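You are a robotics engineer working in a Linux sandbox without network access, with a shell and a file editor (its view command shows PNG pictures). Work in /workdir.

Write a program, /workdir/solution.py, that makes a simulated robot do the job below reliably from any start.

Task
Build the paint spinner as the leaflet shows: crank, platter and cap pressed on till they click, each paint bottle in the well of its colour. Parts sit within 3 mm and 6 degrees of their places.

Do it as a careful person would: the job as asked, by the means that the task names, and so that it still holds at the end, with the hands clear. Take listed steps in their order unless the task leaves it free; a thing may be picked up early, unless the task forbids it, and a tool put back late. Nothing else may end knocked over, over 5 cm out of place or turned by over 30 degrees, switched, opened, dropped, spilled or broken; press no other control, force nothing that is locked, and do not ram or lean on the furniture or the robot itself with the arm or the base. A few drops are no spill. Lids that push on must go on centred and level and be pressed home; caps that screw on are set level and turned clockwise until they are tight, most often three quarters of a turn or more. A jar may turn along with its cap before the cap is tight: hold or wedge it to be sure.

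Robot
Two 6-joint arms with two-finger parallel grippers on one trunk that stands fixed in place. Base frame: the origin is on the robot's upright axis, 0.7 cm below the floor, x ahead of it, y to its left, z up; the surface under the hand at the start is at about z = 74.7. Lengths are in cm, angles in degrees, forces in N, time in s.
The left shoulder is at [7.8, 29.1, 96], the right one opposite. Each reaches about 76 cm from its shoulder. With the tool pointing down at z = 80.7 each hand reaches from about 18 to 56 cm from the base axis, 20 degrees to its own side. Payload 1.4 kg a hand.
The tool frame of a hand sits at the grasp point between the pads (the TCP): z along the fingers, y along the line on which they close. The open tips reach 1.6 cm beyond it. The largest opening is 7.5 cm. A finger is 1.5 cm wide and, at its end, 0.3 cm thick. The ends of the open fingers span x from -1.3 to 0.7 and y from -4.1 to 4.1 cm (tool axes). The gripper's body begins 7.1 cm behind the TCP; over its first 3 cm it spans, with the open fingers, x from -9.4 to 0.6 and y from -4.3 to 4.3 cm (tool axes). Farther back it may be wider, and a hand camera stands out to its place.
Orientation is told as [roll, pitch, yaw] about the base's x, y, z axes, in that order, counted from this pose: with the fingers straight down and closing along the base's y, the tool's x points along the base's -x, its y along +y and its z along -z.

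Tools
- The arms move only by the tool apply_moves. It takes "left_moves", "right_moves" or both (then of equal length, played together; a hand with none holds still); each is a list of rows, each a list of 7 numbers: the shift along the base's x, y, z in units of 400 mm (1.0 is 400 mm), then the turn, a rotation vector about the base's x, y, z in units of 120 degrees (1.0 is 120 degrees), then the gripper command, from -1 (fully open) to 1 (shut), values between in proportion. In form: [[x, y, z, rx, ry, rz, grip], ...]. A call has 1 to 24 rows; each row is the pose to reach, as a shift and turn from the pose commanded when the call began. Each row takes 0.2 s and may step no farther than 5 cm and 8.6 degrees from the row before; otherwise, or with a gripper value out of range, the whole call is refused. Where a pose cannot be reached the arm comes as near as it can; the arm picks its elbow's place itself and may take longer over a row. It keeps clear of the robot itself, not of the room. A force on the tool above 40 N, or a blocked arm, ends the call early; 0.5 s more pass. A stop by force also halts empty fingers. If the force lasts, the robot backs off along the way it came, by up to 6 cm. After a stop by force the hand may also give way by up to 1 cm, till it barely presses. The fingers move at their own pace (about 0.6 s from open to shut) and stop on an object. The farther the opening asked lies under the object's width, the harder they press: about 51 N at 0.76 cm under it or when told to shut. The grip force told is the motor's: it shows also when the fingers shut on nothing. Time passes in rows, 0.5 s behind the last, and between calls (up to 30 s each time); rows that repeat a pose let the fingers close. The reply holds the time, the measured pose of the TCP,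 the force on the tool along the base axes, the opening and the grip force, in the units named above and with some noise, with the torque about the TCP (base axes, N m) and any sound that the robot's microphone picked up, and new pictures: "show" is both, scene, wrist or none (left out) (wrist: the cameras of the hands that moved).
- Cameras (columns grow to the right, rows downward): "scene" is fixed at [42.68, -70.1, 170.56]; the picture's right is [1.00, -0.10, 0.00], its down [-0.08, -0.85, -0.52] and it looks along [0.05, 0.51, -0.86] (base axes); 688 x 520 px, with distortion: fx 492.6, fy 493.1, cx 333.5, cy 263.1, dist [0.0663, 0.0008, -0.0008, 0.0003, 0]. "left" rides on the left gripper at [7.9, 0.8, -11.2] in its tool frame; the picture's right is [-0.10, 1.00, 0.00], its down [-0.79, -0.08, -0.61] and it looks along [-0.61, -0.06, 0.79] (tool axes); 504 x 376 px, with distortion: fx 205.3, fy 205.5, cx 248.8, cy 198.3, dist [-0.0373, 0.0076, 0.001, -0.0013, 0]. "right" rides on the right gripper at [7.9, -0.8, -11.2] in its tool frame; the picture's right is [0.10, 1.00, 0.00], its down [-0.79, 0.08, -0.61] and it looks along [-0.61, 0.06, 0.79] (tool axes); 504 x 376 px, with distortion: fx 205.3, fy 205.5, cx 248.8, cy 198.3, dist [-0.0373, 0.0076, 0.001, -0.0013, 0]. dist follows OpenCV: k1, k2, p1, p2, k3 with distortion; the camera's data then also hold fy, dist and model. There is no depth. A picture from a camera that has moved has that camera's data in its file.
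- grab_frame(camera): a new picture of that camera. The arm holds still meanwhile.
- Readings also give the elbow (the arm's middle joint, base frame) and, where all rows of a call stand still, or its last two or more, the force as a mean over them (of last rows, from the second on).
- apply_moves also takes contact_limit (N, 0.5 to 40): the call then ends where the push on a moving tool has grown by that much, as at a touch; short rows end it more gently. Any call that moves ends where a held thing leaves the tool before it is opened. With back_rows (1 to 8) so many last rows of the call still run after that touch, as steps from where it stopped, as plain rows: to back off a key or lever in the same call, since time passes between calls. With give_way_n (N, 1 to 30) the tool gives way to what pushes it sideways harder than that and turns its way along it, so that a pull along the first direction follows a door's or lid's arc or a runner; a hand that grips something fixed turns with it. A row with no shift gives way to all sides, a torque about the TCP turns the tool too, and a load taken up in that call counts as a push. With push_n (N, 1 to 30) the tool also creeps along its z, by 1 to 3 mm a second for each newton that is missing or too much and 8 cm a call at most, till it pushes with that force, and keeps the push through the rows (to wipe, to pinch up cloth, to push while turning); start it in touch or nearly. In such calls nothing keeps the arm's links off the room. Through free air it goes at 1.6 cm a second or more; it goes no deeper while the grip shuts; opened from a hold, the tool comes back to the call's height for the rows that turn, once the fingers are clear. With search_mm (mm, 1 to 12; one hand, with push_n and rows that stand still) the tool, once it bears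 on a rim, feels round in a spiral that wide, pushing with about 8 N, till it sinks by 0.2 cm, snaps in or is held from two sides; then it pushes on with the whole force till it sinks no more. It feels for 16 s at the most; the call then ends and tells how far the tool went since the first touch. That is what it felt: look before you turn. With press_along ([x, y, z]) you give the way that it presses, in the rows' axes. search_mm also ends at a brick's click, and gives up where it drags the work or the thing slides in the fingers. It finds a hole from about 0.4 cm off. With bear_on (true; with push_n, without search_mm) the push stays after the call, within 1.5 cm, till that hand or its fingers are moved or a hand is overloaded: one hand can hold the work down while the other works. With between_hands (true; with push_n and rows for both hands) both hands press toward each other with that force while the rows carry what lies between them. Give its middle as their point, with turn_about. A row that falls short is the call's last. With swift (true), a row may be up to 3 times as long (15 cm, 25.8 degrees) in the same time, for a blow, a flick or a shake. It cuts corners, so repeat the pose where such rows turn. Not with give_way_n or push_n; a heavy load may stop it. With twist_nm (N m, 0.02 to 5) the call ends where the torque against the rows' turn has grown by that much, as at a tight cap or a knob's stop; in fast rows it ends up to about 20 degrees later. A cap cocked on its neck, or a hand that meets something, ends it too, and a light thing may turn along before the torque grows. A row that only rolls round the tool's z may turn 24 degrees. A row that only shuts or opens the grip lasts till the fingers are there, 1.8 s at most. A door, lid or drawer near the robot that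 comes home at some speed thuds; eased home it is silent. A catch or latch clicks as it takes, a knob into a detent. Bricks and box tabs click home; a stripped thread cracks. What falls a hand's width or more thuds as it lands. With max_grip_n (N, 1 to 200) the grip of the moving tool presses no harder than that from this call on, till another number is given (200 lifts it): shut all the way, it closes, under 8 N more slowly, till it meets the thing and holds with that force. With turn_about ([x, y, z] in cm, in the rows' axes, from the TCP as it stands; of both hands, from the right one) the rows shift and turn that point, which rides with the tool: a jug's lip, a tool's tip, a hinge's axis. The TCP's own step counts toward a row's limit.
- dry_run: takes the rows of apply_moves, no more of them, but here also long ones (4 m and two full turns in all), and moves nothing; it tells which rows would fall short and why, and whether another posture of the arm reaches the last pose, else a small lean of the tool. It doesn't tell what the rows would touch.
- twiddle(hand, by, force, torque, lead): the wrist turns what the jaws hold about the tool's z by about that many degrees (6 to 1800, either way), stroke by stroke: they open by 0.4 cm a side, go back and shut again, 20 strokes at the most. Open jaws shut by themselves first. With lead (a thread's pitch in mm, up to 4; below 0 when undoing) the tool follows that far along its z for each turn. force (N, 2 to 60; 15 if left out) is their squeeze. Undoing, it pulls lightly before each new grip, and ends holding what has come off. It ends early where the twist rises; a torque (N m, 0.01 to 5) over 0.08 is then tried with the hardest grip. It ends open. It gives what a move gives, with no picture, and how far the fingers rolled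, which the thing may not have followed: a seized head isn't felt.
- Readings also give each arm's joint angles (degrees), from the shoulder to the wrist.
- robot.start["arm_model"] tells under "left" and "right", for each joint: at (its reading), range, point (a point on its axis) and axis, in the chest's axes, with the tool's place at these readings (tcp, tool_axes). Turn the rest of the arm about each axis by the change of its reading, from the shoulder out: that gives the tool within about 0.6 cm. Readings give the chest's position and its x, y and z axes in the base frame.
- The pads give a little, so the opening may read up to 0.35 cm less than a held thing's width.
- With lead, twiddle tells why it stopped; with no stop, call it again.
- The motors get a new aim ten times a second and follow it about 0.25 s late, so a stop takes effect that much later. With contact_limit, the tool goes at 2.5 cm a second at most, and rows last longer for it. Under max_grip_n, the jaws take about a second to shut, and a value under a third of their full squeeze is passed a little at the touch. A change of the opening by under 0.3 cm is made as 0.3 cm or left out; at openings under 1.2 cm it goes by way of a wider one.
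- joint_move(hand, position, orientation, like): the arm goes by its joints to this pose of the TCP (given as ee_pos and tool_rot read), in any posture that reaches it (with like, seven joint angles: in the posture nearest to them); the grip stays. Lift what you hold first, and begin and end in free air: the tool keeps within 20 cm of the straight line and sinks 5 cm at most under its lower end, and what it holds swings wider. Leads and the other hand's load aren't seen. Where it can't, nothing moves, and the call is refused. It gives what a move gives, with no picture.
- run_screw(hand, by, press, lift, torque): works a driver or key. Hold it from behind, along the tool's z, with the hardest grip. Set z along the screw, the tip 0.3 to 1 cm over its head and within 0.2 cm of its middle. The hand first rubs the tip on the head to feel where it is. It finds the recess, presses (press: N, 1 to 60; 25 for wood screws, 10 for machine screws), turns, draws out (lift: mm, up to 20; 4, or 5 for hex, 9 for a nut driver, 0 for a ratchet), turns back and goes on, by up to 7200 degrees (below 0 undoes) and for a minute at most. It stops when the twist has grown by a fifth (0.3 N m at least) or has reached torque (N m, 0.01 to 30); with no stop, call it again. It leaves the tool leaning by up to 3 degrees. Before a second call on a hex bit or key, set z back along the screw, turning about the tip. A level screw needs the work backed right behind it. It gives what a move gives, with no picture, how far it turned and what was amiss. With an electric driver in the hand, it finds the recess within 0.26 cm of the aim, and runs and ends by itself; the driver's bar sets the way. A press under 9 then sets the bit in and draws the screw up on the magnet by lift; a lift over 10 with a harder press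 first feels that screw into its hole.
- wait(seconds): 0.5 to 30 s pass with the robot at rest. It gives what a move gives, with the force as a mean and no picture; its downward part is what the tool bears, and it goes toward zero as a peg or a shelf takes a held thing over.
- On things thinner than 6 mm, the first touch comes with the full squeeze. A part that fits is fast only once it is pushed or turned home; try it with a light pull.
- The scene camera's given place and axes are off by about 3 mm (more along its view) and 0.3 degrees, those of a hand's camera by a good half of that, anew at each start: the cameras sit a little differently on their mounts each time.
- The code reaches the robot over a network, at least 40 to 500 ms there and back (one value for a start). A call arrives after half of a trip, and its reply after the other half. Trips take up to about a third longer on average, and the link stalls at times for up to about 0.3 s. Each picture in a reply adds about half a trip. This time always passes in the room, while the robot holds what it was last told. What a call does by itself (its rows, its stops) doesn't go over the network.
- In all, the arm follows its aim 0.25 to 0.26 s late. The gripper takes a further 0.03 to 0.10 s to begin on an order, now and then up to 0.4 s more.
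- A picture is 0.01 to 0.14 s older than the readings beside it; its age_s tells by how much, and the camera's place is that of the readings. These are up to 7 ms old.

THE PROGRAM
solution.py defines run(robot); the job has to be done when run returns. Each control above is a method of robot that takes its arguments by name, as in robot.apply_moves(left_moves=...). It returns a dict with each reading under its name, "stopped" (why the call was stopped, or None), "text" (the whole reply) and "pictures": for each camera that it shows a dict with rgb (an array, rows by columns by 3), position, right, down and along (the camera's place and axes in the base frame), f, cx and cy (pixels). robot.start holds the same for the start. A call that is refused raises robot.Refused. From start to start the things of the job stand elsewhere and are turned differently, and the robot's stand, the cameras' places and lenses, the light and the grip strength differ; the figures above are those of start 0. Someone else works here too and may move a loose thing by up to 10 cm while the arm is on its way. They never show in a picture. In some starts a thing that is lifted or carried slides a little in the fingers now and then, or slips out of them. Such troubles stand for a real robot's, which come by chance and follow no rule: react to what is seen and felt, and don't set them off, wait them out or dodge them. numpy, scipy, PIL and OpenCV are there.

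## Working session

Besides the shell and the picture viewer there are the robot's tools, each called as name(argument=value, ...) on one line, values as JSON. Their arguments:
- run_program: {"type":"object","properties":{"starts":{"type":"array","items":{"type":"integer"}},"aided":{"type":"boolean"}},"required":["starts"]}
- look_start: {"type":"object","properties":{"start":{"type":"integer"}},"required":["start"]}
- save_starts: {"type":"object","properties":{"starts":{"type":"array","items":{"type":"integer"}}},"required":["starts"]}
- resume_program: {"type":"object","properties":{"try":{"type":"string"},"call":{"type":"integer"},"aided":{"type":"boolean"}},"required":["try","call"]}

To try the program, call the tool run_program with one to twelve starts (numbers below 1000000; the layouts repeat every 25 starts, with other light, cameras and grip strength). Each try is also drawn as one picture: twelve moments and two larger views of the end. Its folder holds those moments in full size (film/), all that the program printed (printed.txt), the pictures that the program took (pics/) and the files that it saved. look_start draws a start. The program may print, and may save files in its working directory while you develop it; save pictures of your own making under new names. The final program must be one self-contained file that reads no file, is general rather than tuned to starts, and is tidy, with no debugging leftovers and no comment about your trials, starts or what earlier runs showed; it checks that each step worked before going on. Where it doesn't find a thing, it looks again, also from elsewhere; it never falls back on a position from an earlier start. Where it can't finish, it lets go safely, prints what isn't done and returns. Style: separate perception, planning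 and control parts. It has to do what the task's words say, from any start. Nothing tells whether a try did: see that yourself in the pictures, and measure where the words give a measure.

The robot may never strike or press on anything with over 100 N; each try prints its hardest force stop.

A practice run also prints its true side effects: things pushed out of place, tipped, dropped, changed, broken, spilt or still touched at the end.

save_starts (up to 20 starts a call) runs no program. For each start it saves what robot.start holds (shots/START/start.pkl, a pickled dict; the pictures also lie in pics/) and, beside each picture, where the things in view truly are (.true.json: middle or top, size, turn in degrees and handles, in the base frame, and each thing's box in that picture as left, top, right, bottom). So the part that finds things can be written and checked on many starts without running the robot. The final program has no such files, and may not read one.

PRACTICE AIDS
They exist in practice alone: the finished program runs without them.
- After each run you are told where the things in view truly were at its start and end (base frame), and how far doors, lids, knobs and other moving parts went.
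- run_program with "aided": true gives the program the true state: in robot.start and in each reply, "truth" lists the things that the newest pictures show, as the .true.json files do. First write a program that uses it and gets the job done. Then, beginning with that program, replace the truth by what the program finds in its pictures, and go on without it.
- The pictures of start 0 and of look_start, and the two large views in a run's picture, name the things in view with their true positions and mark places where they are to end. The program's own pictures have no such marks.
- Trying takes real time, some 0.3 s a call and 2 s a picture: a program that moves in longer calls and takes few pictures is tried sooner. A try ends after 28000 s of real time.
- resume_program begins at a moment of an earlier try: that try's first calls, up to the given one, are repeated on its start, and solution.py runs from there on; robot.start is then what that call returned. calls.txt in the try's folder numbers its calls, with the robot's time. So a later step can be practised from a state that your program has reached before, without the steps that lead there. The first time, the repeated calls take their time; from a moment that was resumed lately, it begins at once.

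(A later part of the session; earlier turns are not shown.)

```bash
cd /workdir && cat src/j_build.py
```

```text
# =====================================================================
# Control: taking, carrying and putting down
# =====================================================================

class Handler(Bench):
    def touch(self, name, point, gap=0.0, tilts=(0,)):
        """Sets the fingertips lightly on a point of a thing; gives the arm."""
        tools = touch_poses(point, gap, tilts)
        choice = best_touch(self.scene, self.models, name, tools, gap)
        if choice is None:
            raise Trouble(f"the {name} is out of reach")
        arm, tool, before = self.arms[choice[0]], tools[choice[1]], self.scene.place(name)
        arm.set_opening(FULL_OPENING)
        self.travel(arm, shifted(tool, EZ * 3.5))
        picture = arm.picture()
        if not (self.sight_base(picture) if name in self.scene.mounted else self.spot(name, picture)):
            raise Trouble(f"the {name} is not where it was")
        tool = shifted(tool, self.scene.place(name)[:3, 3] - before[:3, 3])
        self.travel(arm, shifted(tool, EZ * 3))
        arm.set_opening(gap, max_grip_n=200)
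        arm.settle(shifted(tool, EZ * 0.6), 0.15, 4)
        arm.sink(1.3, 2)
        return arm

    def draw_in(self, name):
        """Slides a thing on which no grip is to be had toward the nearer shoulder."""
        place = self.scene.place(name)
        outward = self.arms_near(place[:3, 3])[0].model.outward(place[:3, 3])
        way = -unit(outward) if norm(outward) > 38 else unit(outward)
        point = drag_point(self.scene, name, way)
        if point is None:
            raise Trouble(f"no grip on the {name} is in reach")
        arm = self.touch(name, point, tilts=(-60, -50, -30, 0, 30, 50, 60))
        arm.glide(shifted(arm.tool, way * 6), 0.4, **downward(3))
        arm.settle(shifted(arm.tool, EZ * 4), 0.5)

    def approach(self, name):
        """Brings an open hand over the part, and plans the carry from a close look."""
        planner, arm, fresh = TransferPlanner(self.scene, self.models, name, self.area), None, False
        for _ in range(9):
            plan = planner.plan(arm and arm.tool)
            if plan is None:
                if fresh:
                    self.draw_in(name)
                target = self.scene.place(name)[:3, 3]
                arm, fresh = None, self.spot(name, self.look_at(self.arms_near(target)[0], target, 22))
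                continue
            DEV.note('plan', name, plan.model.hand, plan.cost, 'slant', angle_between(plan.take[:3, 2], -EZ), plan.model.joints_for(plan.take)[0].round(), plan.grip.point, plan.grip.opening, None if plan.rest is None else plan.rest[:3, 3])  #DEV
            arm, hover = self.arms[self.models.index(plan.model)], JOBS[name].hover(plan.take, HOVER)
            if fresh and stride(arm.tool, arm.model.tool_at(nearest_joints(arm.model, hover)), 1.0) < 2:
                return arm, plan
            arm.set_opening(FULL_OPENING)
            self.travel(arm, hover)
            fresh = self.spot(name, arm.picture())
        raise Trouble(f"no steady grip on the {name} is to be had")

    def take(self, name):
        arm, plan = self.approach(name)
        job = JOBS[name]
        arm.set_opening(plan.grip.opening)
        arm.settle(job.hover(plan.take, 4.5), 0.3)
        way_in = [job.hover(plan.take, 0.0 if job.standoff else 1.8), plan.take]
        for goal in way_in:
            if not arm.feel_way(goal):
                self.withdraw(arm, job)
                raise Trouble(f"the hand met something on its way to the {name}")
            arm.settle(goal, 0.15)
        arm.set_opening(0, max_grip_n=job.squeeze)
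        if not -0.6 < arm.gap - plan.grip.width < 0.4:
            arm.set_opening(max(plan.grip.opening, arm.gap + 0.6))
            self.withdraw(arm, job)
            raise Trouble(f"the fingers did not close on the {name}")
        self.load = Load(arm, name, self.scene.loose[name] if KINDS[name].period else plan.source)
        arm.settle(shifted(arm.tool, EZ * 3), 0.5)
        self.sight_load(arm.picture())
        return plan

    def withdraw(self, arm, job):
        start = arm.tool
        if job.standoff:
            arm.glide(job.hover(start, 0.0))
        arm.settle(job.hover(start, 5.0), 0.6)

    def release(self):
        load, self.load = self.load, None
        self.scene.loose[load.name] = load.place
        load.arm.set_opening(load.arm.gap + load.job.room)
        self.withdraw(load.arm, load.job)

    def put_down(self, rests):
        """Leaves the held part at the best of some rests, or else where it was taken."""
        load = self.load
        poses = np.array([each for rest in rests for each in variants(load.name, rest)] or [load.source])
        choice = best_pose(self.scene, load.arm.model, load.name, poses, load.held, load.gap, 3.0)
        rest = load.source if choice is None else poses[choice]
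        self.travel(load.arm, load.tool_for(shifted(rest, EZ * 2.0)))
        load.arm.settle(load.tool_for(shifted(rest, EZ * 1.2)), 0.2)
        load.arm.sink(1.9, 2)
        self.release()

    def empty_hand(self):
        """After trouble: puts down what a hand still holds."""
        load = self.load
        if load and not load.lost:
            spots = [] if load.name in (CARD, BRIDGE) else free_spots(self.scene, load.name, self.area)
            try:
                self.put_down([rest for spot in spots for rest in rest_poses(load.name, spot)])
            except Trouble:
                if not load.lost:
                    load.arm.sink(25)
        if self.load:
            self.release()


# =====================================================================
# Control: the job, step by step
# =====================================================================

SEATED, SNAP_TRAVEL = 0.27, 0.3


class Builder(Handler):
    def __init__(self, robot):
        super().__init__(robot)
        self.clicked, self.done = set(), set()

    def miss(self, seat):
        """Where the held part is, from its seat, in the axes of the base."""
        return (inv(self.scene.place(BASE)) @ self.load.place)[:3, 3] - seat[:3, 3]

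    def over(self, seat, offset):
        return self.load.tool_for(self.scene.place(BASE) @ shifted(seat, offset))

    def sight(self, seat):
        """Fits the held part and the base in one picture."""
        picture = self.load.arm.picture()
        if self.miss(seat)[2] > self.load.job.seen_from:
            self.sight_load(picture)
        if not self.sight_base(picture):
            raise Trouble("the base is not where it was")

    def present(self):
        """Carries the held part over its seat, following the base if it has been moved; gives the seat."""
        load, scene, job = self.load, self.scene, self.load.job
        for _ in range(4):
            seats = seat_poses(scene, load.name)
            choice = best_pose(scene, load.arm.model, load.name, scene.place(BASE) @ seats, load.held, load.gap, job.entry + 0.5)
            if choice is None:
                raise Trouble(f"the seat of the {load.name} is out of reach")
            self.travel(load.arm, self.over(seats[choice], EZ * max(job.entry + 2.0, job.seen_from + 0.7)))
            picture = load.arm.picture()
            self.sight_load(picture)
            if self.sight_base(picture):
                return seats[choice]
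            self.seek_base(load.arm, picture)
        raise Trouble("the base is not where it was")

    def lower(self, seat):
        """Lowers the held part onto its seat; where it catches, feels for the hole or lifts and aims anew."""
        load, arm, job = self.load, self.load.arm, self.load.job
        height, aim, low_enough = job.entry + 0.4, np.zeros(3), SEATED + SNAP_TRAVEL * job.snaps + job.standoff / 6
        for attempt in range(10):
            arm.settle(self.over(seat, EZ * max(height + 0.2, job.seen_from + 0.5)), 0.25)
            self.sight(seat)
            arm.settle(self.over(seat, aim + EZ * height), 0.12, 4)
            DEV.note('hover', self.miss(seat))  #DEV
            arm.sink(height + 0.5 - job.standoff / 4, min(job.bears, 3))
            self.sight(seat)
            DEV.note('seen', self.miss(seat), DEV.rel(load.name))  #DEV
            if self.miss(seat)[2] > low_enough and job.bears >= 8:
                arm.push(8, search_mm=4)
                self.sight(seat)
                DEV.note('seen', self.miss(seat), DEV.rel(load.name))  #DEV
            miss = self.miss(seat)
            if miss[2] < low_enough:
                return
            height, aim = min(miss[2], job.entry) + 0.4, np.clip((aim - miss) * (0.6, 0.6, 0), -0.2, 0.2)
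            aim += spun(137 * attempt)[:3, 0] * min(0.05 * attempt, 0.2)
            if load.name in GEARS[1:] and miss[2] < 1.3:
                seat = seat @ spun(KINDS[load.name].period * 0.17 * (attempt + 1) * (-1) ** attempt)
        raise Trouble(f"the {load.name} does not go onto its seat")

    def insert(self):
        load, scene, clicks = self.load, self.scene, self.link.clicks
        self.lower(self.present())
        if load.job.snaps and load.job.bears >= 30 and self.link.clicks == clicks:
            load.arm.push(30, 12)
        if self.link.clicks > clicks:
            self.clicked.add(load.name)
        self.release()
        on_base = inv(scene.place(BASE)) @ scene.loose.pop(load.name)
        scene.mounted[load.name] = load.job.seat @ spun(heading(on_base[:3, 0]))

    def verify(self, name):
        """Looks whether a part is on its seat; if not, it counts as loose again."""
        arm = min(self.arms_near(self.scene.place(name)[:3, 3]), key=lambda each: each.parked)
        if not self.sight_mounted(arm, name):
            self.scene.loose[name] = self.scene.place(name)
            del self.scene.mounted[name]
            self.clicked.discard(name)
            raise Trouble(f"the {name} is not on its seat")

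    def press_home(self, name):
        """Presses on a part with the fingertips till it clicks."""
        clicks, top = self.link.clicks, {CRANK: 1.97, PLATTER: 3.6, CAP: 2.7}[name]
        arm = self.touch(name, apply(self.scene.place(BASE) @ JOBS[name].seat, EZ * (top + 0.15)))
        arm.push(30, 14)
        arm.settle(shifted(arm.tool, EZ * 4), 0.6)
        arm.set_opening(FULL_OPENING)
        if self.link.clicks == clicks:
            raise Trouble(f"the {name} does not click")
        self.clicked.add(name)
        self.verify(name)

    def aim_crank(self):
        """Pushes the crank round till it points as the leaflet shows; a push that falls short makes the next longer."""
        beyond = 3.0
        for _ in range(8):
            before = heading(self.scene.mounted[CRANK][:3, 0])
            sweep = abs(before) > 3.5 and crank_sweep(self.scene, self.models, beyond)
            if not sweep:
                return
            arm, path = self.arms[sweep[0]], sweep[1]
            if stride(arm.tool, shifted(path[0], EZ * 3.5), 4.0) > 1.5:
                arm.set_opening(FULL_OPENING)
                self.travel(arm, shifted(path[0], EZ * 3.5))
                self.verify(CRANK)
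                continue
            arm.set_opening(0, max_grip_n=200)
            arm.settle(shifted(path[0], EZ * 2.5), 0.3)
            if arm.feel_way(path[0]):
                arm.follow([nearest_joints(arm.model, tool) for tool in path], 0.4, contact_limit=18)
                self.scene.mounted[CRANK] = pose(None, SEATS[CRANK])
            arm.settle(shifted(arm.tool, EZ * 3.5), 0.6)
            arm.set_opening(FULL_OPENING)
            self.verify(CRANK)
            short = heading(self.scene.mounted[CRANK][:3, 0]) * math.copysign(1, before)
            beyond = min(beyond + short, 15) if short > 0 else 0.0

    def centre_card(self):
        """Slides the card with two fingertips till it lies in the middle of the platter."""
        for _ in range(10):
            if norm((self.scene.mounted[CARD] - JOBS[CARD].seat)[:2, 3]) < 0.18:
                return
            arm = self.touch(CARD, apply(self.scene.place(CARD), EZ * 0.15), 4.5)
            way = self.scene.place(BASE)[:3, :2] @ (JOBS[CARD].seat - self.scene.mounted[CARD])[:2, 3]
            start = arm.tool
            arm.glide(shifted(start, way + unit(way) * 0.1), 0.1, **downward(3))
            DEV.note('slid', way, arm.tool[:3, 3] - start[:3, 3])  #DEV
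            arm.settle(shifted(arm.tool, EZ * 3.5), 0.6)
            arm.set_opening(FULL_OPENING)
            self.verify(CARD)

    def finish(self, name):
        """Checks a part that has been set on its seat, and does what it still needs."""
        self.verify(name)
        if name == CRANK:
            self.aim_crank()
        if name == CARD:
            self.centre_card()
        if JOBS[name].snaps and name not in self.clicked:
            self.press_home(name)

    def mount(self, name):
        self.done.discard(name)
        trouble, unsure = None, name not in self.scene.loose
        for _ in range(9):
            try:
                if name not in self.scene.mounted:
                    if unsure:
                        self.seek(name)
                    plan, unsure = self.take(name), False
                    if plan.rest is not None:
                        self.put_down([plan.rest])
                        continue
                    self.insert()
                self.finish(name)
                self.done.add(name)
                return
            except Trouble as error:
                DEV.note('TROUBLE', error)  #DEV
                trouble, unsure = error, True
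                self.empty_hand()
        raise trouble or Trouble(f"no way for the {name} to its seat was found")

    def build(self):
        """Mounts the parts in the leaflet's order, then goes once more over those that are still in view."""
        if not DEV.resume(self): self.survey()  #DEV
        #FINAL self.survey()
        for name in (*JOBS, CRANK, CAP, *BOTTLES):
            if DEV.checkpoint(self, name): continue  #DEV
            self.mount(name)

    def stand_clear(self):
        self.empty_hand()
        for arm in self.arms:
            self.park(arm)


def run(robot):
    DEV.reply('start', robot.start)  #DEV
    builder = Builder(robot)
    for stage in (builder.build, builder.stand_clear):
        try:
            stage()
        except Trouble as trouble:
            print(f"Stopped: {trouble}.")
    missing = [name for name in JOBS if name not in builder.done]
    print(f"Not done: {', '.join(missing)}." if missing else "The paint spinner is built.")
```

```bash
cd /workdir && cat src/i_task.py src/z_dev.py
```

```text
# =====================================================================
# Control: moving about and looking
# =====================================================================

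class Load:
    """A part in a hand: where it was taken, and its pose in the tool frame."""

    def __init__(self, arm, name, source):
        self.arm, self.name, self.source, self.seen = arm, name, source, False
        self.held, self.gap, self.job = inv(arm.tool) @ source, arm.gap, JOBS[name]

    @property
    def place(self):
        return self.arm.tool @ self.held

    @property
    def lost(self):
        return self.arm.gap < 0.3 * self.gap - 0.02

    def tool_for(self, place):
        return place @ inv(self.held)


# Views of the base for calibrating an arm: place along the base, distance, turn and lean.
CALIBRATION_VIEWS = ((0, 32, 0, 10), (-5, 24, 50, 20), (4, 22, 25, 45), (0, 22, 0, 0), (-4, 22, -25, 40), (5, 24, -50, 15))


class Bench:
    """Both arms and what they know of the table."""

    def __init__(self, robot):
        self.link, self.scene = Link(robot), Scene()
        self.arms = [Arm(self.link, hand) for hand in HANDS]
        self.models = [arm.model for arm in self.arms]
        self.load, self.area = None, None

    def arms_near(self, point):
        return sorted(self.arms, key=lambda arm: norm(arm.model.outward(point)))

    def check_load(self):
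        if self.load and self.load.lost:
            raise Trouble(f"the {self.load.name} slipped out of the hand")

    def travel(self, arm, goal):
        for other in self.arms:
            if other is not arm:
                self.park(other)
        self._go(arm, goal)

    def _go(self, arm, goal):
        arm.parked, points, without = False, hand_points(arm.gap), ()
        if self.load and self.load.arm is arm:
            own = KINDS[self.load.name].shape.points
            points, without = np.concatenate([points, apply(self.load.held, own[::len(own) // 150 + 1])]), (self.load.name,)
        for _ in range(3):
            done = arm.follow(plan_path(self.scene, arm.model, arm.tool, goal, points, *without), 3.0 if without else 4.0)
            arm.trim()
            self.check_load()
            if done:
                return
        raise Trouble(f"the {arm.hand} arm is blocked")

    def park(self, arm):
        if not arm.parked:
            self._go(arm, arm.model.tool_at(PARKED[arm.hand]))
            arm.parked = True

    def tour(self, arm, turn=0.0):
        pictures = []
        for goal in survey_poses(arm.model, self.scene.table, turn):
            self.travel(arm, goal)
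            pictures.append(arm.picture())
        return pictures

    def look_at(self, arm, target, distance, turn=0.0, lean=10.0):
        goal = look_pose(arm.model, target, distance, turn, lean, self.scene.table + CRUISE_HEIGHT + 2.5)
        if goal is not None:
            self.travel(arm, goal)
        return arm.picture()

    def _spot_base(self, arm):
        """Finds the base roughly, with an arm that is not yet calibrated."""
        for target in ((50, 5), (50, -10), (50, 20), (62, 5), (38, 5)):
            if self.scene.find(BASE, [self.look_at(arm, vec(*target, self.scene.table), 40)], tilt=4.0):
                self.scene.loose[BASE] = levelled(self.scene.loose[BASE], self.scene.table)
                return
        if not self.scene.find(BASE, [self.link.picture("scene")]):
            raise Trouble("the base is not in sight")

    def _sight_base(self, arm):
        """Fits the arm's errors to views of the base; gives the sightings if they agree."""
        base, sightings, pictures = self.scene.loose[BASE], [], []
        for along, *way in CALIBRATION_VIEWS:
            pictures.append(self.look_at(arm, apply(base, (along, 0, DECK)), *way))
            view = self.scene.view(pictures[-1], BASE)
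            fit = fit_thing(view, BASE, base, (1, 1, 1, 4, 4, 4), (30, 20, 12, 7, 4, 3, 2)[bool(sightings):],
                            pose(None, arm.tool[:3, 3]))
            DEV.fit('calib', view, BASE, fit)  #DEV
            if fit.good(0.55, 120):
                sightings.append((arm.joints, base @ inv(fit.place) @ view.camera, fit.covariance))
                fit_errors(arm.model, sightings)
        fit_mount(arm.model, pictures)
        return sightings if len(sightings) >= 4 and fit_errors(arm.model, sightings).max() < 5 else None

    def calibrate(self, arm, first):
        for attempt in range(4):
            arm.model.errors[:] = 0
            if first or attempt:
                self._spot_base(arm)
            sightings = self._sight_base(arm)
            if sightings:
                if first or attempt:
                    self.scene.loose[BASE] = settle_frame(arm.model, sightings, self.scene.loose[BASE], first)
                    self.scene.table = self.scene.loose[BASE][2, 3]
                DEV.note('errors', arm.hand, arm.model.errors, DEV.err(BASE, self.scene.loose[BASE]))  #DEV
                return
        raise Trouble(f"the {arm.hand} arm's views of the base do not agree")

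    def survey(self):
        pictures = []
        for arm in self.arms:
            self.calibrate(arm, not pictures)
            pictures += self.tour(arm)
        DEV.dump('survey', (self.scene.table, self.scene.loose, [(p.data, p.camera, p.hand[0][1]) for p in pictures], self.link.tints, DEV.truth))  #DEV
        for name in (*PARTS, *BOARDS):
            if not self.scene.find(name, pictures) and name in PARTS and len(pictures) <= 8:
                pictures += [picture for arm in self.arms[::-1] for picture in self.tour(arm, 18)]
                self.scene.find(name, pictures)
            DEV.compare(name, self.scene.place(name))  #DEV
        self.area = kit_area(self.scene)

    def seek(self, name):
        """Looks for a lost thing: where it last was, then all over the table."""
        last = self.scene.loose.get(name)
        arms = self.arms if last is None else self.arms_near(last[:3, 3])
        for turn in (0, 40, -40) if last is not None else ():
            if self.scene.find(name, [self.look_at(arms[0], vec(*last[:2, 3], self.scene.table), 30, turn)]):
                return
        for turn in (0, 18):
            for arm in arms:
                if self.scene.find(name, self.tour(arm, turn) + [self.link.picture("scene")]):
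                    return
        raise Trouble(f"the {name} is not in sight")

    def spot(self, name, picture):
        """Brings the pose of a thing and its neighbours up to date; tells whether this picture did it."""
        if not self.scene.refresh(name, picture):
            self.seek(name)
            return False
        self.scene.refresh_around(name, picture)
        return True

    def sight_base(self, picture):
        """Fits the base in a close picture; tells whether it is where it was."""
        scene, tool = self.scene, picture.hand[0][1]
        (shape, view), expected = scene.assembly(picture), levelled(scene.loose[BASE], scene.table)
        for reaches in ((9, 5, 3, 2), (18, 12, 7, 4, 2, 2)):
            fit = fit_outline([view], shape, expected, pose(None, tool[:3, 3]), (0.4, 0.4, 0.2, 0.4, 0.4, 1.0), reaches)
            DEV.fit('base', view, BASE, fit)  #DEV
            if fit.good(0.55, 50):
                scene.loose[BASE] = fit.place
                return True
        return False

    def sight_load(self, picture):
        """Fits the held part in a picture; it counts as having slid only where that fits clearly better."""
        self.check_load()
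        load, best = self.load, None
        view, pivot = self.scene.view(picture, load.name), load.arm.tool @ pose(None, EZ * 0.8)
        for slack, reaches in ((0.05, (3, 2)), (0.8, (9, 5, 3, 2)), (3.0, (24, 16, 10, 6, 4, 2, 2)))[not load.seen:]:
            fit = fit_thing(view, load.name, load.place, vec(0.3, 0.15, 0.3, 3, 6, 4) * slack, reaches, pivot)
            DEV.fit(f'held{slack}', view, load.name, fit)  #DEV
            if best is None or fit.good(0.6, 30) and fit.support - best.support > 0.05 + 0.6 * (1 - fit.support):
                best = fit
            if best.support > 0.9:
                break
        if best.support < 0.35 and (best.count >= 30 or not load.seen):
            raise Trouble(f"the {load.name} is not seen in the hand")
        if best.good(0.65, 30):
            if stride(load.place, best.place, 0.15) > 1: DEV.note('   held change', *difference(load.held, inv(load.arm.tool) @ best.place))  #DEV
            load.held, load.seen = inv(load.arm.tool) @ best.place, True
        self.scene.loose[load.name] = load.place

    def seek_base(self, arm, picture):
        """Finds the base after it has been moved."""
        if not self.scene.find(BASE, [picture]):
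            self.scene.find(BASE, [self.look_at(arm, self.scene.place(BASE)[:3, 3], 38)])

    def sight_mounted(self, arm, name):
        """Fits a part on the base, from where the hand is or else from other places; tells whether it is on its seat."""
        scene, expected = self.scene, self.scene.mounted[name]
        for turn in (None, 0, 40, -40, 20)[name == CARD:]:
            picture = arm.picture() if turn is None else self.look_at(arm, scene.place(name)[:3, 3], 18, turn, 20)
            if not self.sight_base(picture):
                if turn is not None:
                    self.seek_base(arm, picture)
                continue
            if name == PLATTER:
                return True
            for spin in sorted(range(-180, 180, 15), key=abs) if name == CRANK else [0]:
                place = scene.track(name, picture, scene.place(BASE) @ expected @ spun(spin))
                if place is not None:
                    place = inv(scene.place(BASE)) @ place
                    DEV.note('ON BASE', place[:3, 3] - SEATS[name], angle_between(place[:3, 2], EZ), heading(place[:3, 0]), DEV.rel(name))  #DEV
                    miss, scene.mounted[name] = place[:3, 3] - SEATS[name], place
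                    if norm(miss[:2]) < 0.6 and abs(miss[2]) < 0.5 and angle_between(place[:3, 2], EZ) < 6:
                        return True
                    break
        return False
import pickle, time, os
np.set_printoptions(precision=2, suppress=True, linewidth=200)
class Dev:
    def __init__(s): s.truth={}; s.calls=0; s.t=0; s.n=0; s.f=None; s.t0=time.time(); s.quiet=False
    def note(s,*a):
        if s.quiet: return
        if s.f is None: s.f=open('log.txt','w')
        print(f'[{s.calls} {s.t:.0f}s]',*[f'{x:.2f}' if isinstance(x,(float,np.floating)) else x for x in a],file=s.f,flush=True)
    def reply(s,args,r):
        if args!='start': s.calls+=1
        s.t=r.get('time',s.t)
        if r.get('pictures'):
            for t in r.get('truth',[]): s.truth[t['name']]=t
        if isinstance(args,dict):
            h='left' if 'left_moves' in args else 'right'; o={k:v for k,v in args.items() if not k.endswith('_moves')}
            extra={k:v for k,v in r.items() if not k.startswith(('left_','right_','chest','left joints','right joints')) and k not in('time','text','pictures','truth','stopped','stops so far')}
            if 'push_n' in o or 'max_grip_n' in o or r['stopped'] or extra: s.note('  .',h[0],len(args[h+'_moves']),np.array(args[h+'_moves'][-1][:3])*40,{k:v for k,v in o.items() if k!='press_along'},'F',r[h+'_ft_force'],'gap',r[h+'_finger_gap'],r[h+'_grasp_force'],(r['stopped'] or '').replace('stopped in ','').replace('the force on the tool changed by as much','FORCE')[:90],{k[:150]:str(v)[:200] for k,v in extra.items() if not k.startswith('stopped')} or '')
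    skip=set()
    def checkpoint(s,b,name):
        if name in s.skip: s.skip.discard(name); return True
        s.note('=====',name)
        s.dump(f'cp{s.calls}',(b.scene.table,b.scene.loose,b.scene.mounted,b.area,b.link.tints,[(a.model.errors,a.model.mount,a.command,a.opening,a.parked) for a in b.arms],s.calls,s.n))
        if name==globals().get('STOP'): raise Trouble('dev stop')
    def resume(s,b):
        if 'CP' not in globals(): return False
        import base64
        b.scene.table,b.scene.loose,b.scene.mounted,b.area,b.link.tints,A,s.calls,s.n=pickle.loads(base64.b64decode(CP)); s.calls+=2
        for a,x in zip(b.arms,A): a.model.errors,a.model.mount,a.command,a.opening,a.parked=x
        s.skip=set(b.scene.mounted); b.done=set(s.skip); b.clicked=set(s.skip)
        return True
    def dump(s,name,x): pickle.dump(x,open(name+'.pkl','wb'))
    def err(s,name,place):
        t=s.truth.get(name)
        if place is None: return 'MISSING'
        tilt=angle_between(place[:3,2],EZ); c=apply(place,KINDS[name].shape.middle)
        if t is None: return f'at {c} tilt {tilt:.1f}'
        return f"err {c-t['centre']} tilt {tilt:.1f}/{t['tilt']} yaw {wrap(heading(place[:3,0])-t['yaw'],KINDS[name].period or 1e-3):.1f}"
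    def compare(s,name,place): s.note('cmp',name,s.err(name,place))
    def rel(s,name):
        if name not in s.truth or BASE not in s.truth: return ''
        b=s.truth[BASE]; t=s.truth[name]; B=pose(rot(EZ*b['yaw']),[*b['centre'][:2],b['foot_top_z'][0]])
        return f"T {apply(inv(B@JOBS[name].seat),[*t['centre'][:2],t['foot_top_z'][0]])} tilt {t['tilt']} yaw {wrap(t['yaw']-b['yaw']):.0f}"
    def fit(s,tag,view,name,fit):
        if s.quiet: return
        s.n+=1; s.note(f'fit#{s.n}',tag,name,fit.support,fit.count,s.err(name,fit.place))
        P=view.picture; k=2; im=cv2.resize(P.rgb[:,:,::-1].astype(np.uint8),None,fx=k,fy=k,interpolation=cv2.INTER_CUBIC)
        pts,n,c=view.outline(KINDS[name].shape,fit.place); px=P.project(apply(view.into@fit.place,pts))
        if len(pts):
            off,cl=view.find_edges(px,n,c,3)
            for q,o,w in zip(px,off,cl):
                cv2.circle(im,tuple(int(v*16) for v in ((q+.5)*k-.5)),16,(0,255,0) if w>.3 and abs(o)<1 else (255,0,255) if w>.3 else (255,255,0),-1,cv2.LINE_AA,4)
        im=np.ascontiguousarray(im[::-1,::-1]); cv2.putText(im,f'{s.n} {tag} {name} {fit.support:.2f}',(5,745),0,1,(0,0,255),2)
        cv2.imwrite(f'fit{s.n:03d}.jpg',im)
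DEV=Dev()
```

```bash
cd /workdir && cat src/f_plan.py src/g_grasp.py
```

```text
# =====================================================================
# Planning: clearance, paths and places to look from
# =====================================================================

CRUISE_HEIGHT, CRUISE_RADIUS = 10.5, 56.0
PARKED = {"left": vec(60, -10, 105, 60, 0, 0), "right": vec(-60, -10, 105, 60, 0, 0)}
TRUNK = Shape(("black", prism(oblong(17.5, 43), 0, 86)), *[("black", rod(6, 86, 102, root[:2])) for root in ARM_ROOT.values()])


def distances(scene, cloud, *without):
    """How far points are from the table, the trunk and the things, up to 2 cm; under a thing there is no room."""
    flat = cloud.reshape(-1, 3)
    least = np.minimum(flat[:, 2] - scene.table, 2.0)
    x, y, z = np.ascontiguousarray(flat.T)
    for shape, place in scene.bodies(*without) + [(TRUNK, np.eye(4))]:
        corners = apply(place, shape.points)
        low, high = corners.min(0) - 2, corners.max(0) + 2
        near = np.flatnonzero((x > low[0]) & (x < high[0]) & (y > low[1]) & (y < high[1]) & (z < high[2]))
        local = apply(inv(place), flat[near])
        if place[2, 2] > 0.9:
            local[:, 2] = np.maximum(local[:, 2], 0.07)
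        least[near] = np.minimum(least[near], shape.distance(local))
    return least.reshape(cloud.shape[:-1])


def clearance(scene, tools, points, *without):
    """For each tool pose, the least distance of the given points of the hand."""
    tools = np.asarray(tools)
    return distances(scene, points @ np.swapaxes(tools[..., :3, :3], -1, -2) + tools[..., None, :3, 3], *without).min(-1)


def nearest_joints(model, tool):
    """Joints that reach a pose, or come close to it within their limits."""
    return np.clip(model.joints_for(tool)[0], JOINT_LOW + 1, JOINT_HIGH - 1)


def between(a, b):
    """Joint postures from a (left out) to b, a few degrees apart."""
    return list(np.linspace(a, b, int(abs(b - a).max() / 3) + 2)[1:])


def climb(model, tool, points, floor):
    """Postures that raise the hand till all its points are above a floor, then draw it in."""
    path = [nearest_joints(model, tool)]
    while apply(model.tool_at(path[-1]), points)[:, 2].min() < floor and len(path) < 25:
        tool = shifted(tool, EZ * 1.5)
        path.append(nearest_joints(model, tool))
    outward = model.outward(tool[:3, 3])
    for back in np.arange(2, norm(outward) - CRUISE_RADIUS, 2):
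        path.append(nearest_joints(model, shifted(tool, -unit(outward) * back)))
    return path


def plan_path(scene, model, start, goal, points, *without):
    """Joint postures from one tool pose to another: straight if near and free, else over everything."""
    def room(path):
        return clearance(scene, [model.tool_at(q) for q in path], points, *without)

    path = between(nearest_joints(model, start), nearest_joints(model, goal))
    if norm(difference(start, goal)[0]) < 12 and room(path).min() > 1.2:
        return path
    for extra in (0, 3, 6, 10):
        floor = scene.table + CRUISE_HEIGHT + extra
        up, down = climb(model, start, points, floor), climb(model, goal, points, floor)
        across = between(up[-1], down[-1])
        lowest = min(apply(model.tool_at(q), points)[:, 2].min() for q in across)
        if room(across).min() > 1.2 and lowest > scene.table + CRUISE_HEIGHT - 1:
            break
    return up[1:] + across + down[-2::-1]


def look_pose(model, target, distance, turn=0.0, lean=0.0, floor=0.0):
    """A reachable tool pose whose camera has the target in the free half of its picture, or None."""
    sight, points = rot(EY * -16) @ EZ, hand_points(FULL_OPENING)
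    for farther, more in sorted(itertools.product(range(0, 24, 3), range(-20, 50, 5)), key=lambda c: c[0] * 3 + abs(c[1])):
        rotation = tool_rotation(heading(model.outward(target)) + turn, lean + more)
        tool = pose(rotation, target - rotation @ (model.mount[:3, 3] + sight * (distance + farther)))
        if model.joints_for(tool)[1] > 5 and apply(tool, points)[:, 2].min() > floor:
            return tool
    return None


def survey_poses(model, table, turn):
    """High tool poses from which the hand's camera sees that arm's side of the table."""
    side, poses = (1 if model.hand == "left" else -1), []
    for bearing, radius, height, lean in ((-50, 27, 24, 5), (-12, 48, 23, 22), (25, 48, 23, 22), (25, 27, 24, 5)):
        yaw = side * bearing + turn
        spot = ARM_ROOT[model.hand] * (1, 1, 0) + rot(EZ * yaw) @ vec(radius, 0, table + height)
        poses.append(pose(tool_rotation(yaw, lean), spot))
    return poses


def kit_area(scene):
    """The outline round all that stands on the table: within it there is sure to be table."""
    return cv2.convexHull(np.concatenate([apply(place, shape.points)[:, :2] for shape, place in scene.bodies()]).astype(np.float32))


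# =====================================================================
# Planning: grips, and ways from where a part lies to its seat
# =====================================================================

class Grip:
    """A tool pose in a part's frame: the point lies between the pads, inset from the fingertips."""

    def __init__(self, point, width, lean, spin=0.0, tilt=0.0, inset=0.6, cost=0.0, room=1.8):
        rotation = tool_rotation(spin, lean, tilt)
        self.tool = pose(rotation, vec(*point) - rotation[:, 2] * (FINGER_TIP - inset))
        self.point, self.width, self.cost, self.opening = vec(*point), width, cost, width + room


class Job:
    """A part's seat on the base, how far above it the part begins to engage, and how to hold the part."""

    squeeze = 200  # the most grip force, N
    room = 1.2  # how much the fingers open to let go
    standoff = 0.0  # how far the hand goes along its fingers to reach or leave the part
    lifted = laid = np.eye(4)  # how the part is tipped as it is taken and as it is laid down
    bears = 30  # how hard the part can be pushed down in the grip, N
    snaps = False  # whether it has to be pressed till it clicks
    seen_from = -1.0  # below this height over its seat the part cannot be told from the guard

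    def __init__(self, seat, entry, grips, **traits):
        self.seat, self.entry, self.grips = pose(None, seat), entry, grips
        vars(self).update(traits)

    def hover(self, tools, lift):
        return pose(None, EZ * lift) @ tools @ pose(None, -EZ * self.standoff)


LEANS = (-45, -40, -20, -10, 0, 10, 18, 25, 30, 35, 40, 45, 50, 55, 60, 65, 70, 80, 90, 100, 110, 120, 130)


def shaft_grips(height, width, cost=0.0, **options):
    return [Grip((0, 0, height), width, lean, cost=cost + extra, room=room, **options)
            for lean in LEANS for room, extra in ((1.8, 0), (0.9, 2.5))]


def bridge_grips(x, inset, cost):
    return [Grip((x, 0, 0.28), 4.96, lean, spin, tilt, inset + abs(tilt) * 0.02, cost + (tilt / 8) ** 2)
            for lean in range(-20, 46, 5) for spin in (0, 180) for tilt in (-12, -6, 0, 6, 12)]


def crank_grips():
    """Across the knob, to mount the crank, and on the faces of its hub, to move it on the table."""
    rooms = ((1.6, 0), (0.8, 2.5))
    knob = [Grip((KNOB_X, 0, 3.3), 1.6, lean, side + spin, inset=0.45, cost=extra + (spin / 25) ** 2, room=room)
            for lean in (-70, -60, -50, *LEANS[12:]) for side in (90, 270) for spin in (-30, -15, 0, 15, 30)
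            for room, extra in rooms]
    hub = [Grip((0, 0, 0.98), 1.97, lean, 0, tilt, 0.5, extra, room)
           for lean in range(0, 360, 15) for tilt in (90, -90) for room, extra in rooms]
    return knob + hub


def tipped(angle, radius):
    """A pose with its +x side raised, hinged at a radius on its -x side."""
    return turned(np.eye(4), -EY * angle, -EX * radius)


JOBS = {
    "red gear": Job(SEATS["red gear"], 4.0, shaft_grips(3.0, 1.56) + shaft_grips(4.5, 1.56, 1.0) + shaft_grips(6.0, 1.16, 3.0)),
    "yellow gear": Job(SEATS["yellow gear"], 2.4, shaft_grips(2.05, 1.73)),
    "blue gear": Job(SEATS["blue gear"], 4.0, shaft_grips(2.6, 1.76) + shaft_grips(3.6, 1.76, 1.0) + shaft_grips(5.1, 1.15, 3.0)),
    BRIDGE: Job(SEATS[BRIDGE], 3.75,
                bridge_grips(-1, 0.7, 0) + bridge_grips(8.5, 0.7, 3) + bridge_grips(-1, 0.2, 4), bears=3),
    CRANK: Job(SEATS[CRANK], 1.5, crank_grips(), bears=8, snaps=True),
    GUARD: Job(SEATS[GUARD], 3.15,
               [Grip((0, side * 6.7, 3.0), 0.3, lean, 0, -side * 4.4, cost=((lean - 23) / 25) ** 2)
                for lean in range(0, 56, 5) for side in (1, -1)], bears=3),
    PLATTER: Job(SEATS[PLATTER], 1.3, shaft_grips(2.9, 1.16), snaps=True, seen_from=3.5),
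    CARD: Job(SEATS[CARD], 1.0,
              [Grip((4.2, 0, 0.07), 0.15, lean, side * 90, side * 90, 0.7, (lean / 20) ** 2, 5.3)
               for lean in (-30, -20, -10, 0, 10, 20) for side in (1, -1)],
              room=0.7, standoff=2.8, lifted=tipped(17, 1.5), laid=tipped(13.5, 5), bears=2, seen_from=2.3),
    CAP: Job(SEATS[CAP], 1.65, shaft_grips(1.4, 2.56), snaps=True),
    **{name: Job(SEATS[name], 1.65,
                 shaft_grips(4.4, 3.02) + shaft_grips(6.4, 1.82, 2.0, inset=0.45), squeeze=20) for name in BOTTLES},
}
SPINS = np.arange(0, 360, 10)
HOVER, REGRIP_COST = 5.5, 3.0


def variants(name, place):
    """The poses that are all the same to a gripper."""
    if not KINDS[name].round:
        return np.array([place])
    return np.array([place @ spun(heading(place[2, :2]) + spin) for spin in SPINS])


def shortfall(value, wanted):
    return np.clip(1 - value / wanted, 0, None) ** 2


def rate(scene, model, name, tools, lift, gaps):
    """The cost of tool poses at a part, with the fingers open by the gaps: infinite if out of reach or in collision."""
    job, cost = JOBS[name], np.full(tools.shape[:-2], np.inf)
    sane = (tools[..., 2, 2] < -0.15) & (abs(tools[..., 2, 1] ** 2 - 0.6) > 0.2)
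    tools, gaps = tools[sane], np.broadcast_to(gaps, cost.shape)[sane]
    q, margin = model.joints_for(tools)
    margin = np.minimum(margin, model.joints_for(job.hover(tools, lift))[1] + 2)
    slant, level = np.degrees(np.arccos(np.clip(-tools[:, 2, 2], -1, 1))), tools[:, 2, 1] ** 2
    found = 4 * shortfall(margin, 16) + ((slant - 10) / 40) ** 2 + 10 * level * (1 - level)
    found += np.where(margin < 3, np.inf, 0.3 * (q[:, 5] / 90) ** 2 + 0.2 * (q[:, 4] / 45) ** 2)
    for gap in np.unique(gaps[np.isfinite(found)]):
        points = hand_points(gap)
        if job.standoff:
            points = np.concatenate([points, points - EZ * job.standoff])
        for group, wanted, weight in ((points[:, 2] > -0.5, 0.6, 4), (points[:, 2] <= -0.5, 1.4, 6)):
            rows = np.isfinite(found) & (gaps == gap)
            room = clearance(scene, tools[rows], points[group], name)
            found[rows] += np.where(room < 0, np.inf, weight * shortfall(room, wanted))
    cost[sane] = found
    return cost


def free_spots(scene, name, area):
    """Level, empty places within the area of the kit where a part can be put down, the roomiest first."""
    radius, spots = KINDS[name].shape.radius + 0.5, []
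    grid = np.moveaxis(np.mgrid[20:70, -62:63, 0:1][..., 0], 0, -1).astype(float)
    inside = cv2.fillConvexPoly(np.zeros(grid.shape[:2], np.uint8), np.int32(area[:, 0, ::-1] - grid[0, 0, 1::-1]), 1)
    for level in (scene.table, scene.table + BOARD_TOP):
        flat = inside * (abs(distances(scene, grid + EZ * (level + 0.7), name) - 0.7) < 0.25)
        room = cv2.distanceTransform(np.pad(flat, 1), cv2.DIST_L2, 5)[1:-1, 1:-1]
        spots += zip(np.minimum(room, radius + 3)[room > radius], grid[room > radius] + EZ * level)
    chosen = []
    for _, spot in sorted(spots, key=lambda entry: -entry[0]):
        if all(norm(spot - other) > 5 for other in chosen):
            chosen.append(spot)
    return chosen[:40]


def rest_poses(name, spot):
    """The ways in which a part can be left at a spot."""
    kind, poses = KINDS[name], []
    for stance in kind.stances:
        middle = apply(stance, kind.shape.middle) * (1, 1, 0)
        upright = stance[2, 2] > 0.99
        if stance[2, 2] > -0.5 and not (upright and name == CRANK):
            spins = [0] if upright and kind.round else range(0, 360, 20)
            poses += [shifted(spun(spin) @ shifted(stance, -middle), spot) for spin in spins]
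    return poses


class Transfer:
    """One carry: an arm takes the part at its source with a grip, for its seat or for a rest on the way."""

    def __init__(self, cost, model, grip, source, rest):
        self.cost, self.model, self.grip, self.source, self.rest = cost, model, grip, source, rest
        self.take = source @ grip.tool


class TransferPlanner:
    """Seeks the cheapest way for a part to its seat, with up to two changes of grip on the table."""

    def __init__(self, scene, models, name, area):
        self.scene, self.models, self.name, self.area = scene, models, name, area
        self.job, self.rests, self.at_rests = JOBS[name], None, None
        self.grips = [grip for grip in self.job.grips
                      if KINDS[name].shape.distance(apply(grip.tool, hand_points(grip.opening))).min() > 0.1]
        self.tools = np.array([grip.tool for grip in self.grips])
        self.openings = [grip.opening for grip in self.grips]

    def _rate(self, poses, lift, gaps):
        """Costs by (arm, pose, grip)."""
        costs = [rate(self.scene, model, self.name, poses[:, None] @ self.tools, lift, gaps) for model in self.models]
        return np.array(costs) + [grip.cost / 2 for grip in self.grips]

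    def _onward(self, costs):
        """From the costs of going straight to the seat, by (arm, grip), the least costs and the rests to go to."""
        if self.rests is None:
            self.rests = [rest for spot in free_spots(self.scene, self.name, self.area) for rest in rest_poses(self.name, spot)]
            self.at_rests = np.array([self._rate(variants(self.name, rest), HOVER, self.openings).min(1) for rest in self.rests])
        stops = np.full(costs.shape, -1)
        for _ in range(2 if self.rests else 0):
            via = self.at_rests + (self.at_rests + costs).min((1, 2), keepdims=True) + REGRIP_COST
            stops, costs = np.where(via.min(0) < costs, via.argmin(0), stops), np.minimum(costs, via.min(0))
        return costs, stops

    def _sunk(self, place):
        """How deep errors of sight put the part into what it rests on."""
        return float(np.clip(-distances(self.scene, apply(place, KINDS[self.name].shape.points), *PARTS).min(), 0, 1))

    def plan(self, tool=None):
        """The first carry of the cheapest way, favouring the tool's present attitude; None if there is none."""
        place = self.scene.place(self.name)
        sources = variants(self.name, place) @ self.job.lifted
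        at_source = self._rate(pose(None, EZ * self._sunk(place)) @ sources, 3.0, self.openings)
        if tool is not None:
            at_source -= np.einsum("pgij,ij->pg", (sources[:, None] @ self.tools)[..., :3, :3], tool[:3, :3]) > 2.98
        seats = variants(self.name, self.job.seat) if self.name != CRANK else self.job.seat @ [spun(spin) for spin in SPINS]
        leaving = [grip.width + self.job.room for grip in self.grips]
        onward = self._rate(self.scene.place(BASE) @ seats @ self.job.laid, self.job.entry + 1, leaving).min(1)
        taking, stops = at_source.min(1), np.full(onward.shape, -1)
        if (taking + onward).min() > taking.min() + onward.min() + REGRIP_COST:
            onward, stops = self._onward(onward)
        best = np.unravel_index((taking + onward).argmin(), onward.shape)
        if not np.isfinite(taking[best] + onward[best]):
            return None
        arm, grip = best
        return Transfer(taking[best] + onward[best], self.models[arm], self.grips[grip],
                        sources[at_source[arm, :, grip].argmin()], self.rests[stops[best]] if stops[best] >= 0 else None)


def seat_poses(scene, name):
    """The poses on the base in which a part can be laid; a gear's teeth must fall between those of the gear before."""
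    spins = [0] if name == BRIDGE else range(0, 360, 5)
    if name in GEARS[1:]:
        before = GEARS[GEARS.index(name) - 1]
        meshing = 180 + (180 - heading(scene.mounted[before][:3, 0]) * TEETH[before]) / TEETH[name]
        spins = meshing + np.arange(TEETH[name]) * KINDS[name].period
    return JOBS[name].seat @ [spun(spin) for spin in spins] @ JOBS[name].laid


def best_pose(scene, model, name, poses, held, width, lift):
    """The index of the pose that best suits a part as it sits in the hand; None if none is in reach."""
    cost = rate(scene, model, name, poses @ inv(held), lift, width + JOBS[name].room)
    return int(cost.argmin()) if np.isfinite(cost.min()) else None


# =====================================================================
# Planning: work with the fingertips
# =====================================================================

def touch_poses(point, gap, tilts=(0,)):
    """Tool poses whose lowest fingertip corner is at a point."""
    return np.array([pose(tool_rotation(spin, lean, tilt), point) @ pose(None, -vec(0.5 * np.sign(lean), -np.sign(tilt) * (gap / 2 + 0.2), FINGER_TIP))
                     for spin in SPINS for tilt in tilts for lean in range(0, 56 if tilt == 0 else 21, 5)])


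def best_touch(scene, models, name, tools, gap, shifts=(0,)):
    """The arm and the index of the tool pose that suit best at all the shifts; None if none is in reach."""
    above_tips = hand_points(gap)[hand_points(gap)[:, 2] < 0.5]
    local = inv(scene.place(name)) @ tools
    own = KINDS[name].shape.distance(above_tips @ np.swapaxes(local[:, :3, :3], 1, 2) + local[:, None, :3, 3]).min(1)
    costs = np.array([np.max([rate(scene, model, name, pose(None, shift) @ tools, 3.0, gap) for shift in shifts], axis=0)
                      for model in models]) + (8 * shortfall(own, 0.6) if len(shifts) == 1 else 0)
    return np.unravel_index(costs.argmin(), costs.shape) if np.isfinite(costs.min()) else None


def drag_point(scene, name, inward):
    """Where a fingertip can press on a low thing to draw it inward, or None for a tall thing."""
    kind, place = KINDS[name], scene.place(name)
    point = apply(place, (0, 0, 1.0 if name == CRANK else kind.anchor[2]))
    if place[2, 2] > 0.9 and kind.round and kind.shape.radius > 3.3:
        point += inward * np.linalg.norm(kind.shape.points[:, :2], axis=1).max() * 0.6
    column = point + np.outer(np.arange(9, -3, -0.05), EZ)
    top = column[np.argmax(kind.shape.distance(apply(inv(place), column)) < 0.03)]
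    return top if top[2] < scene.table + 4.2 and name != BRIDGE else None


def crank_sweep(scene, models, beyond):
    """The arm and the tool poses with which shut fingers push the crank's knob round to some degrees beyond its aim."""
    shape, goal = KINDS[CRANK].shape, scene.place(BASE) @ pose(None, scene.mounted[CRANK][:3, 3])
    now = heading(scene.mounted[CRANK][:3, 0])
    angles = np.arange(abs(now) + 90, -beyond, -1.0) * math.copysign(1, now)
    arc = np.array([apply(goal @ spun(angle), (KNOB_X, 0, 3.2)) for angle in angles])
    tools = touch_poses(arc[0], 0)
    choice = best_touch(scene, models, CRANK, tools, 0, arc[20:-15:15] - arc[0])
    if choice is None:
        return None
    fingers = np.array([(x, side * np.interp(z, FINGER[:, 0], FINGER[:, 2]), z) for z in np.arange(FINGER_TIP, -1, -0.2)
                        for x in np.linspace(np.interp(z, FINGER[:, 0], FINGER[:, 1]), FINGER_EDGE, 12) for side in (1, 0, -1)])
    path = [pose(tools[choice[1], :3, :3], tools[choice[1], :3, 3] + spot - arc[0]) for spot in arc]

    def first_within(place, distance):
        for k, tool in enumerate(path):
            local = apply(inv(place) @ tool, fingers)
            if shape.distance(local[local[:, 2] < 4.05]).min() < distance:
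                return k
        return len(path) - 1

    first, last = first_within(scene.place(CRANK), 0.7), first_within(goal @ spun(angles[-1]), 0.0)
    return choice[0], path[first:last:8] + [path[last]]
```

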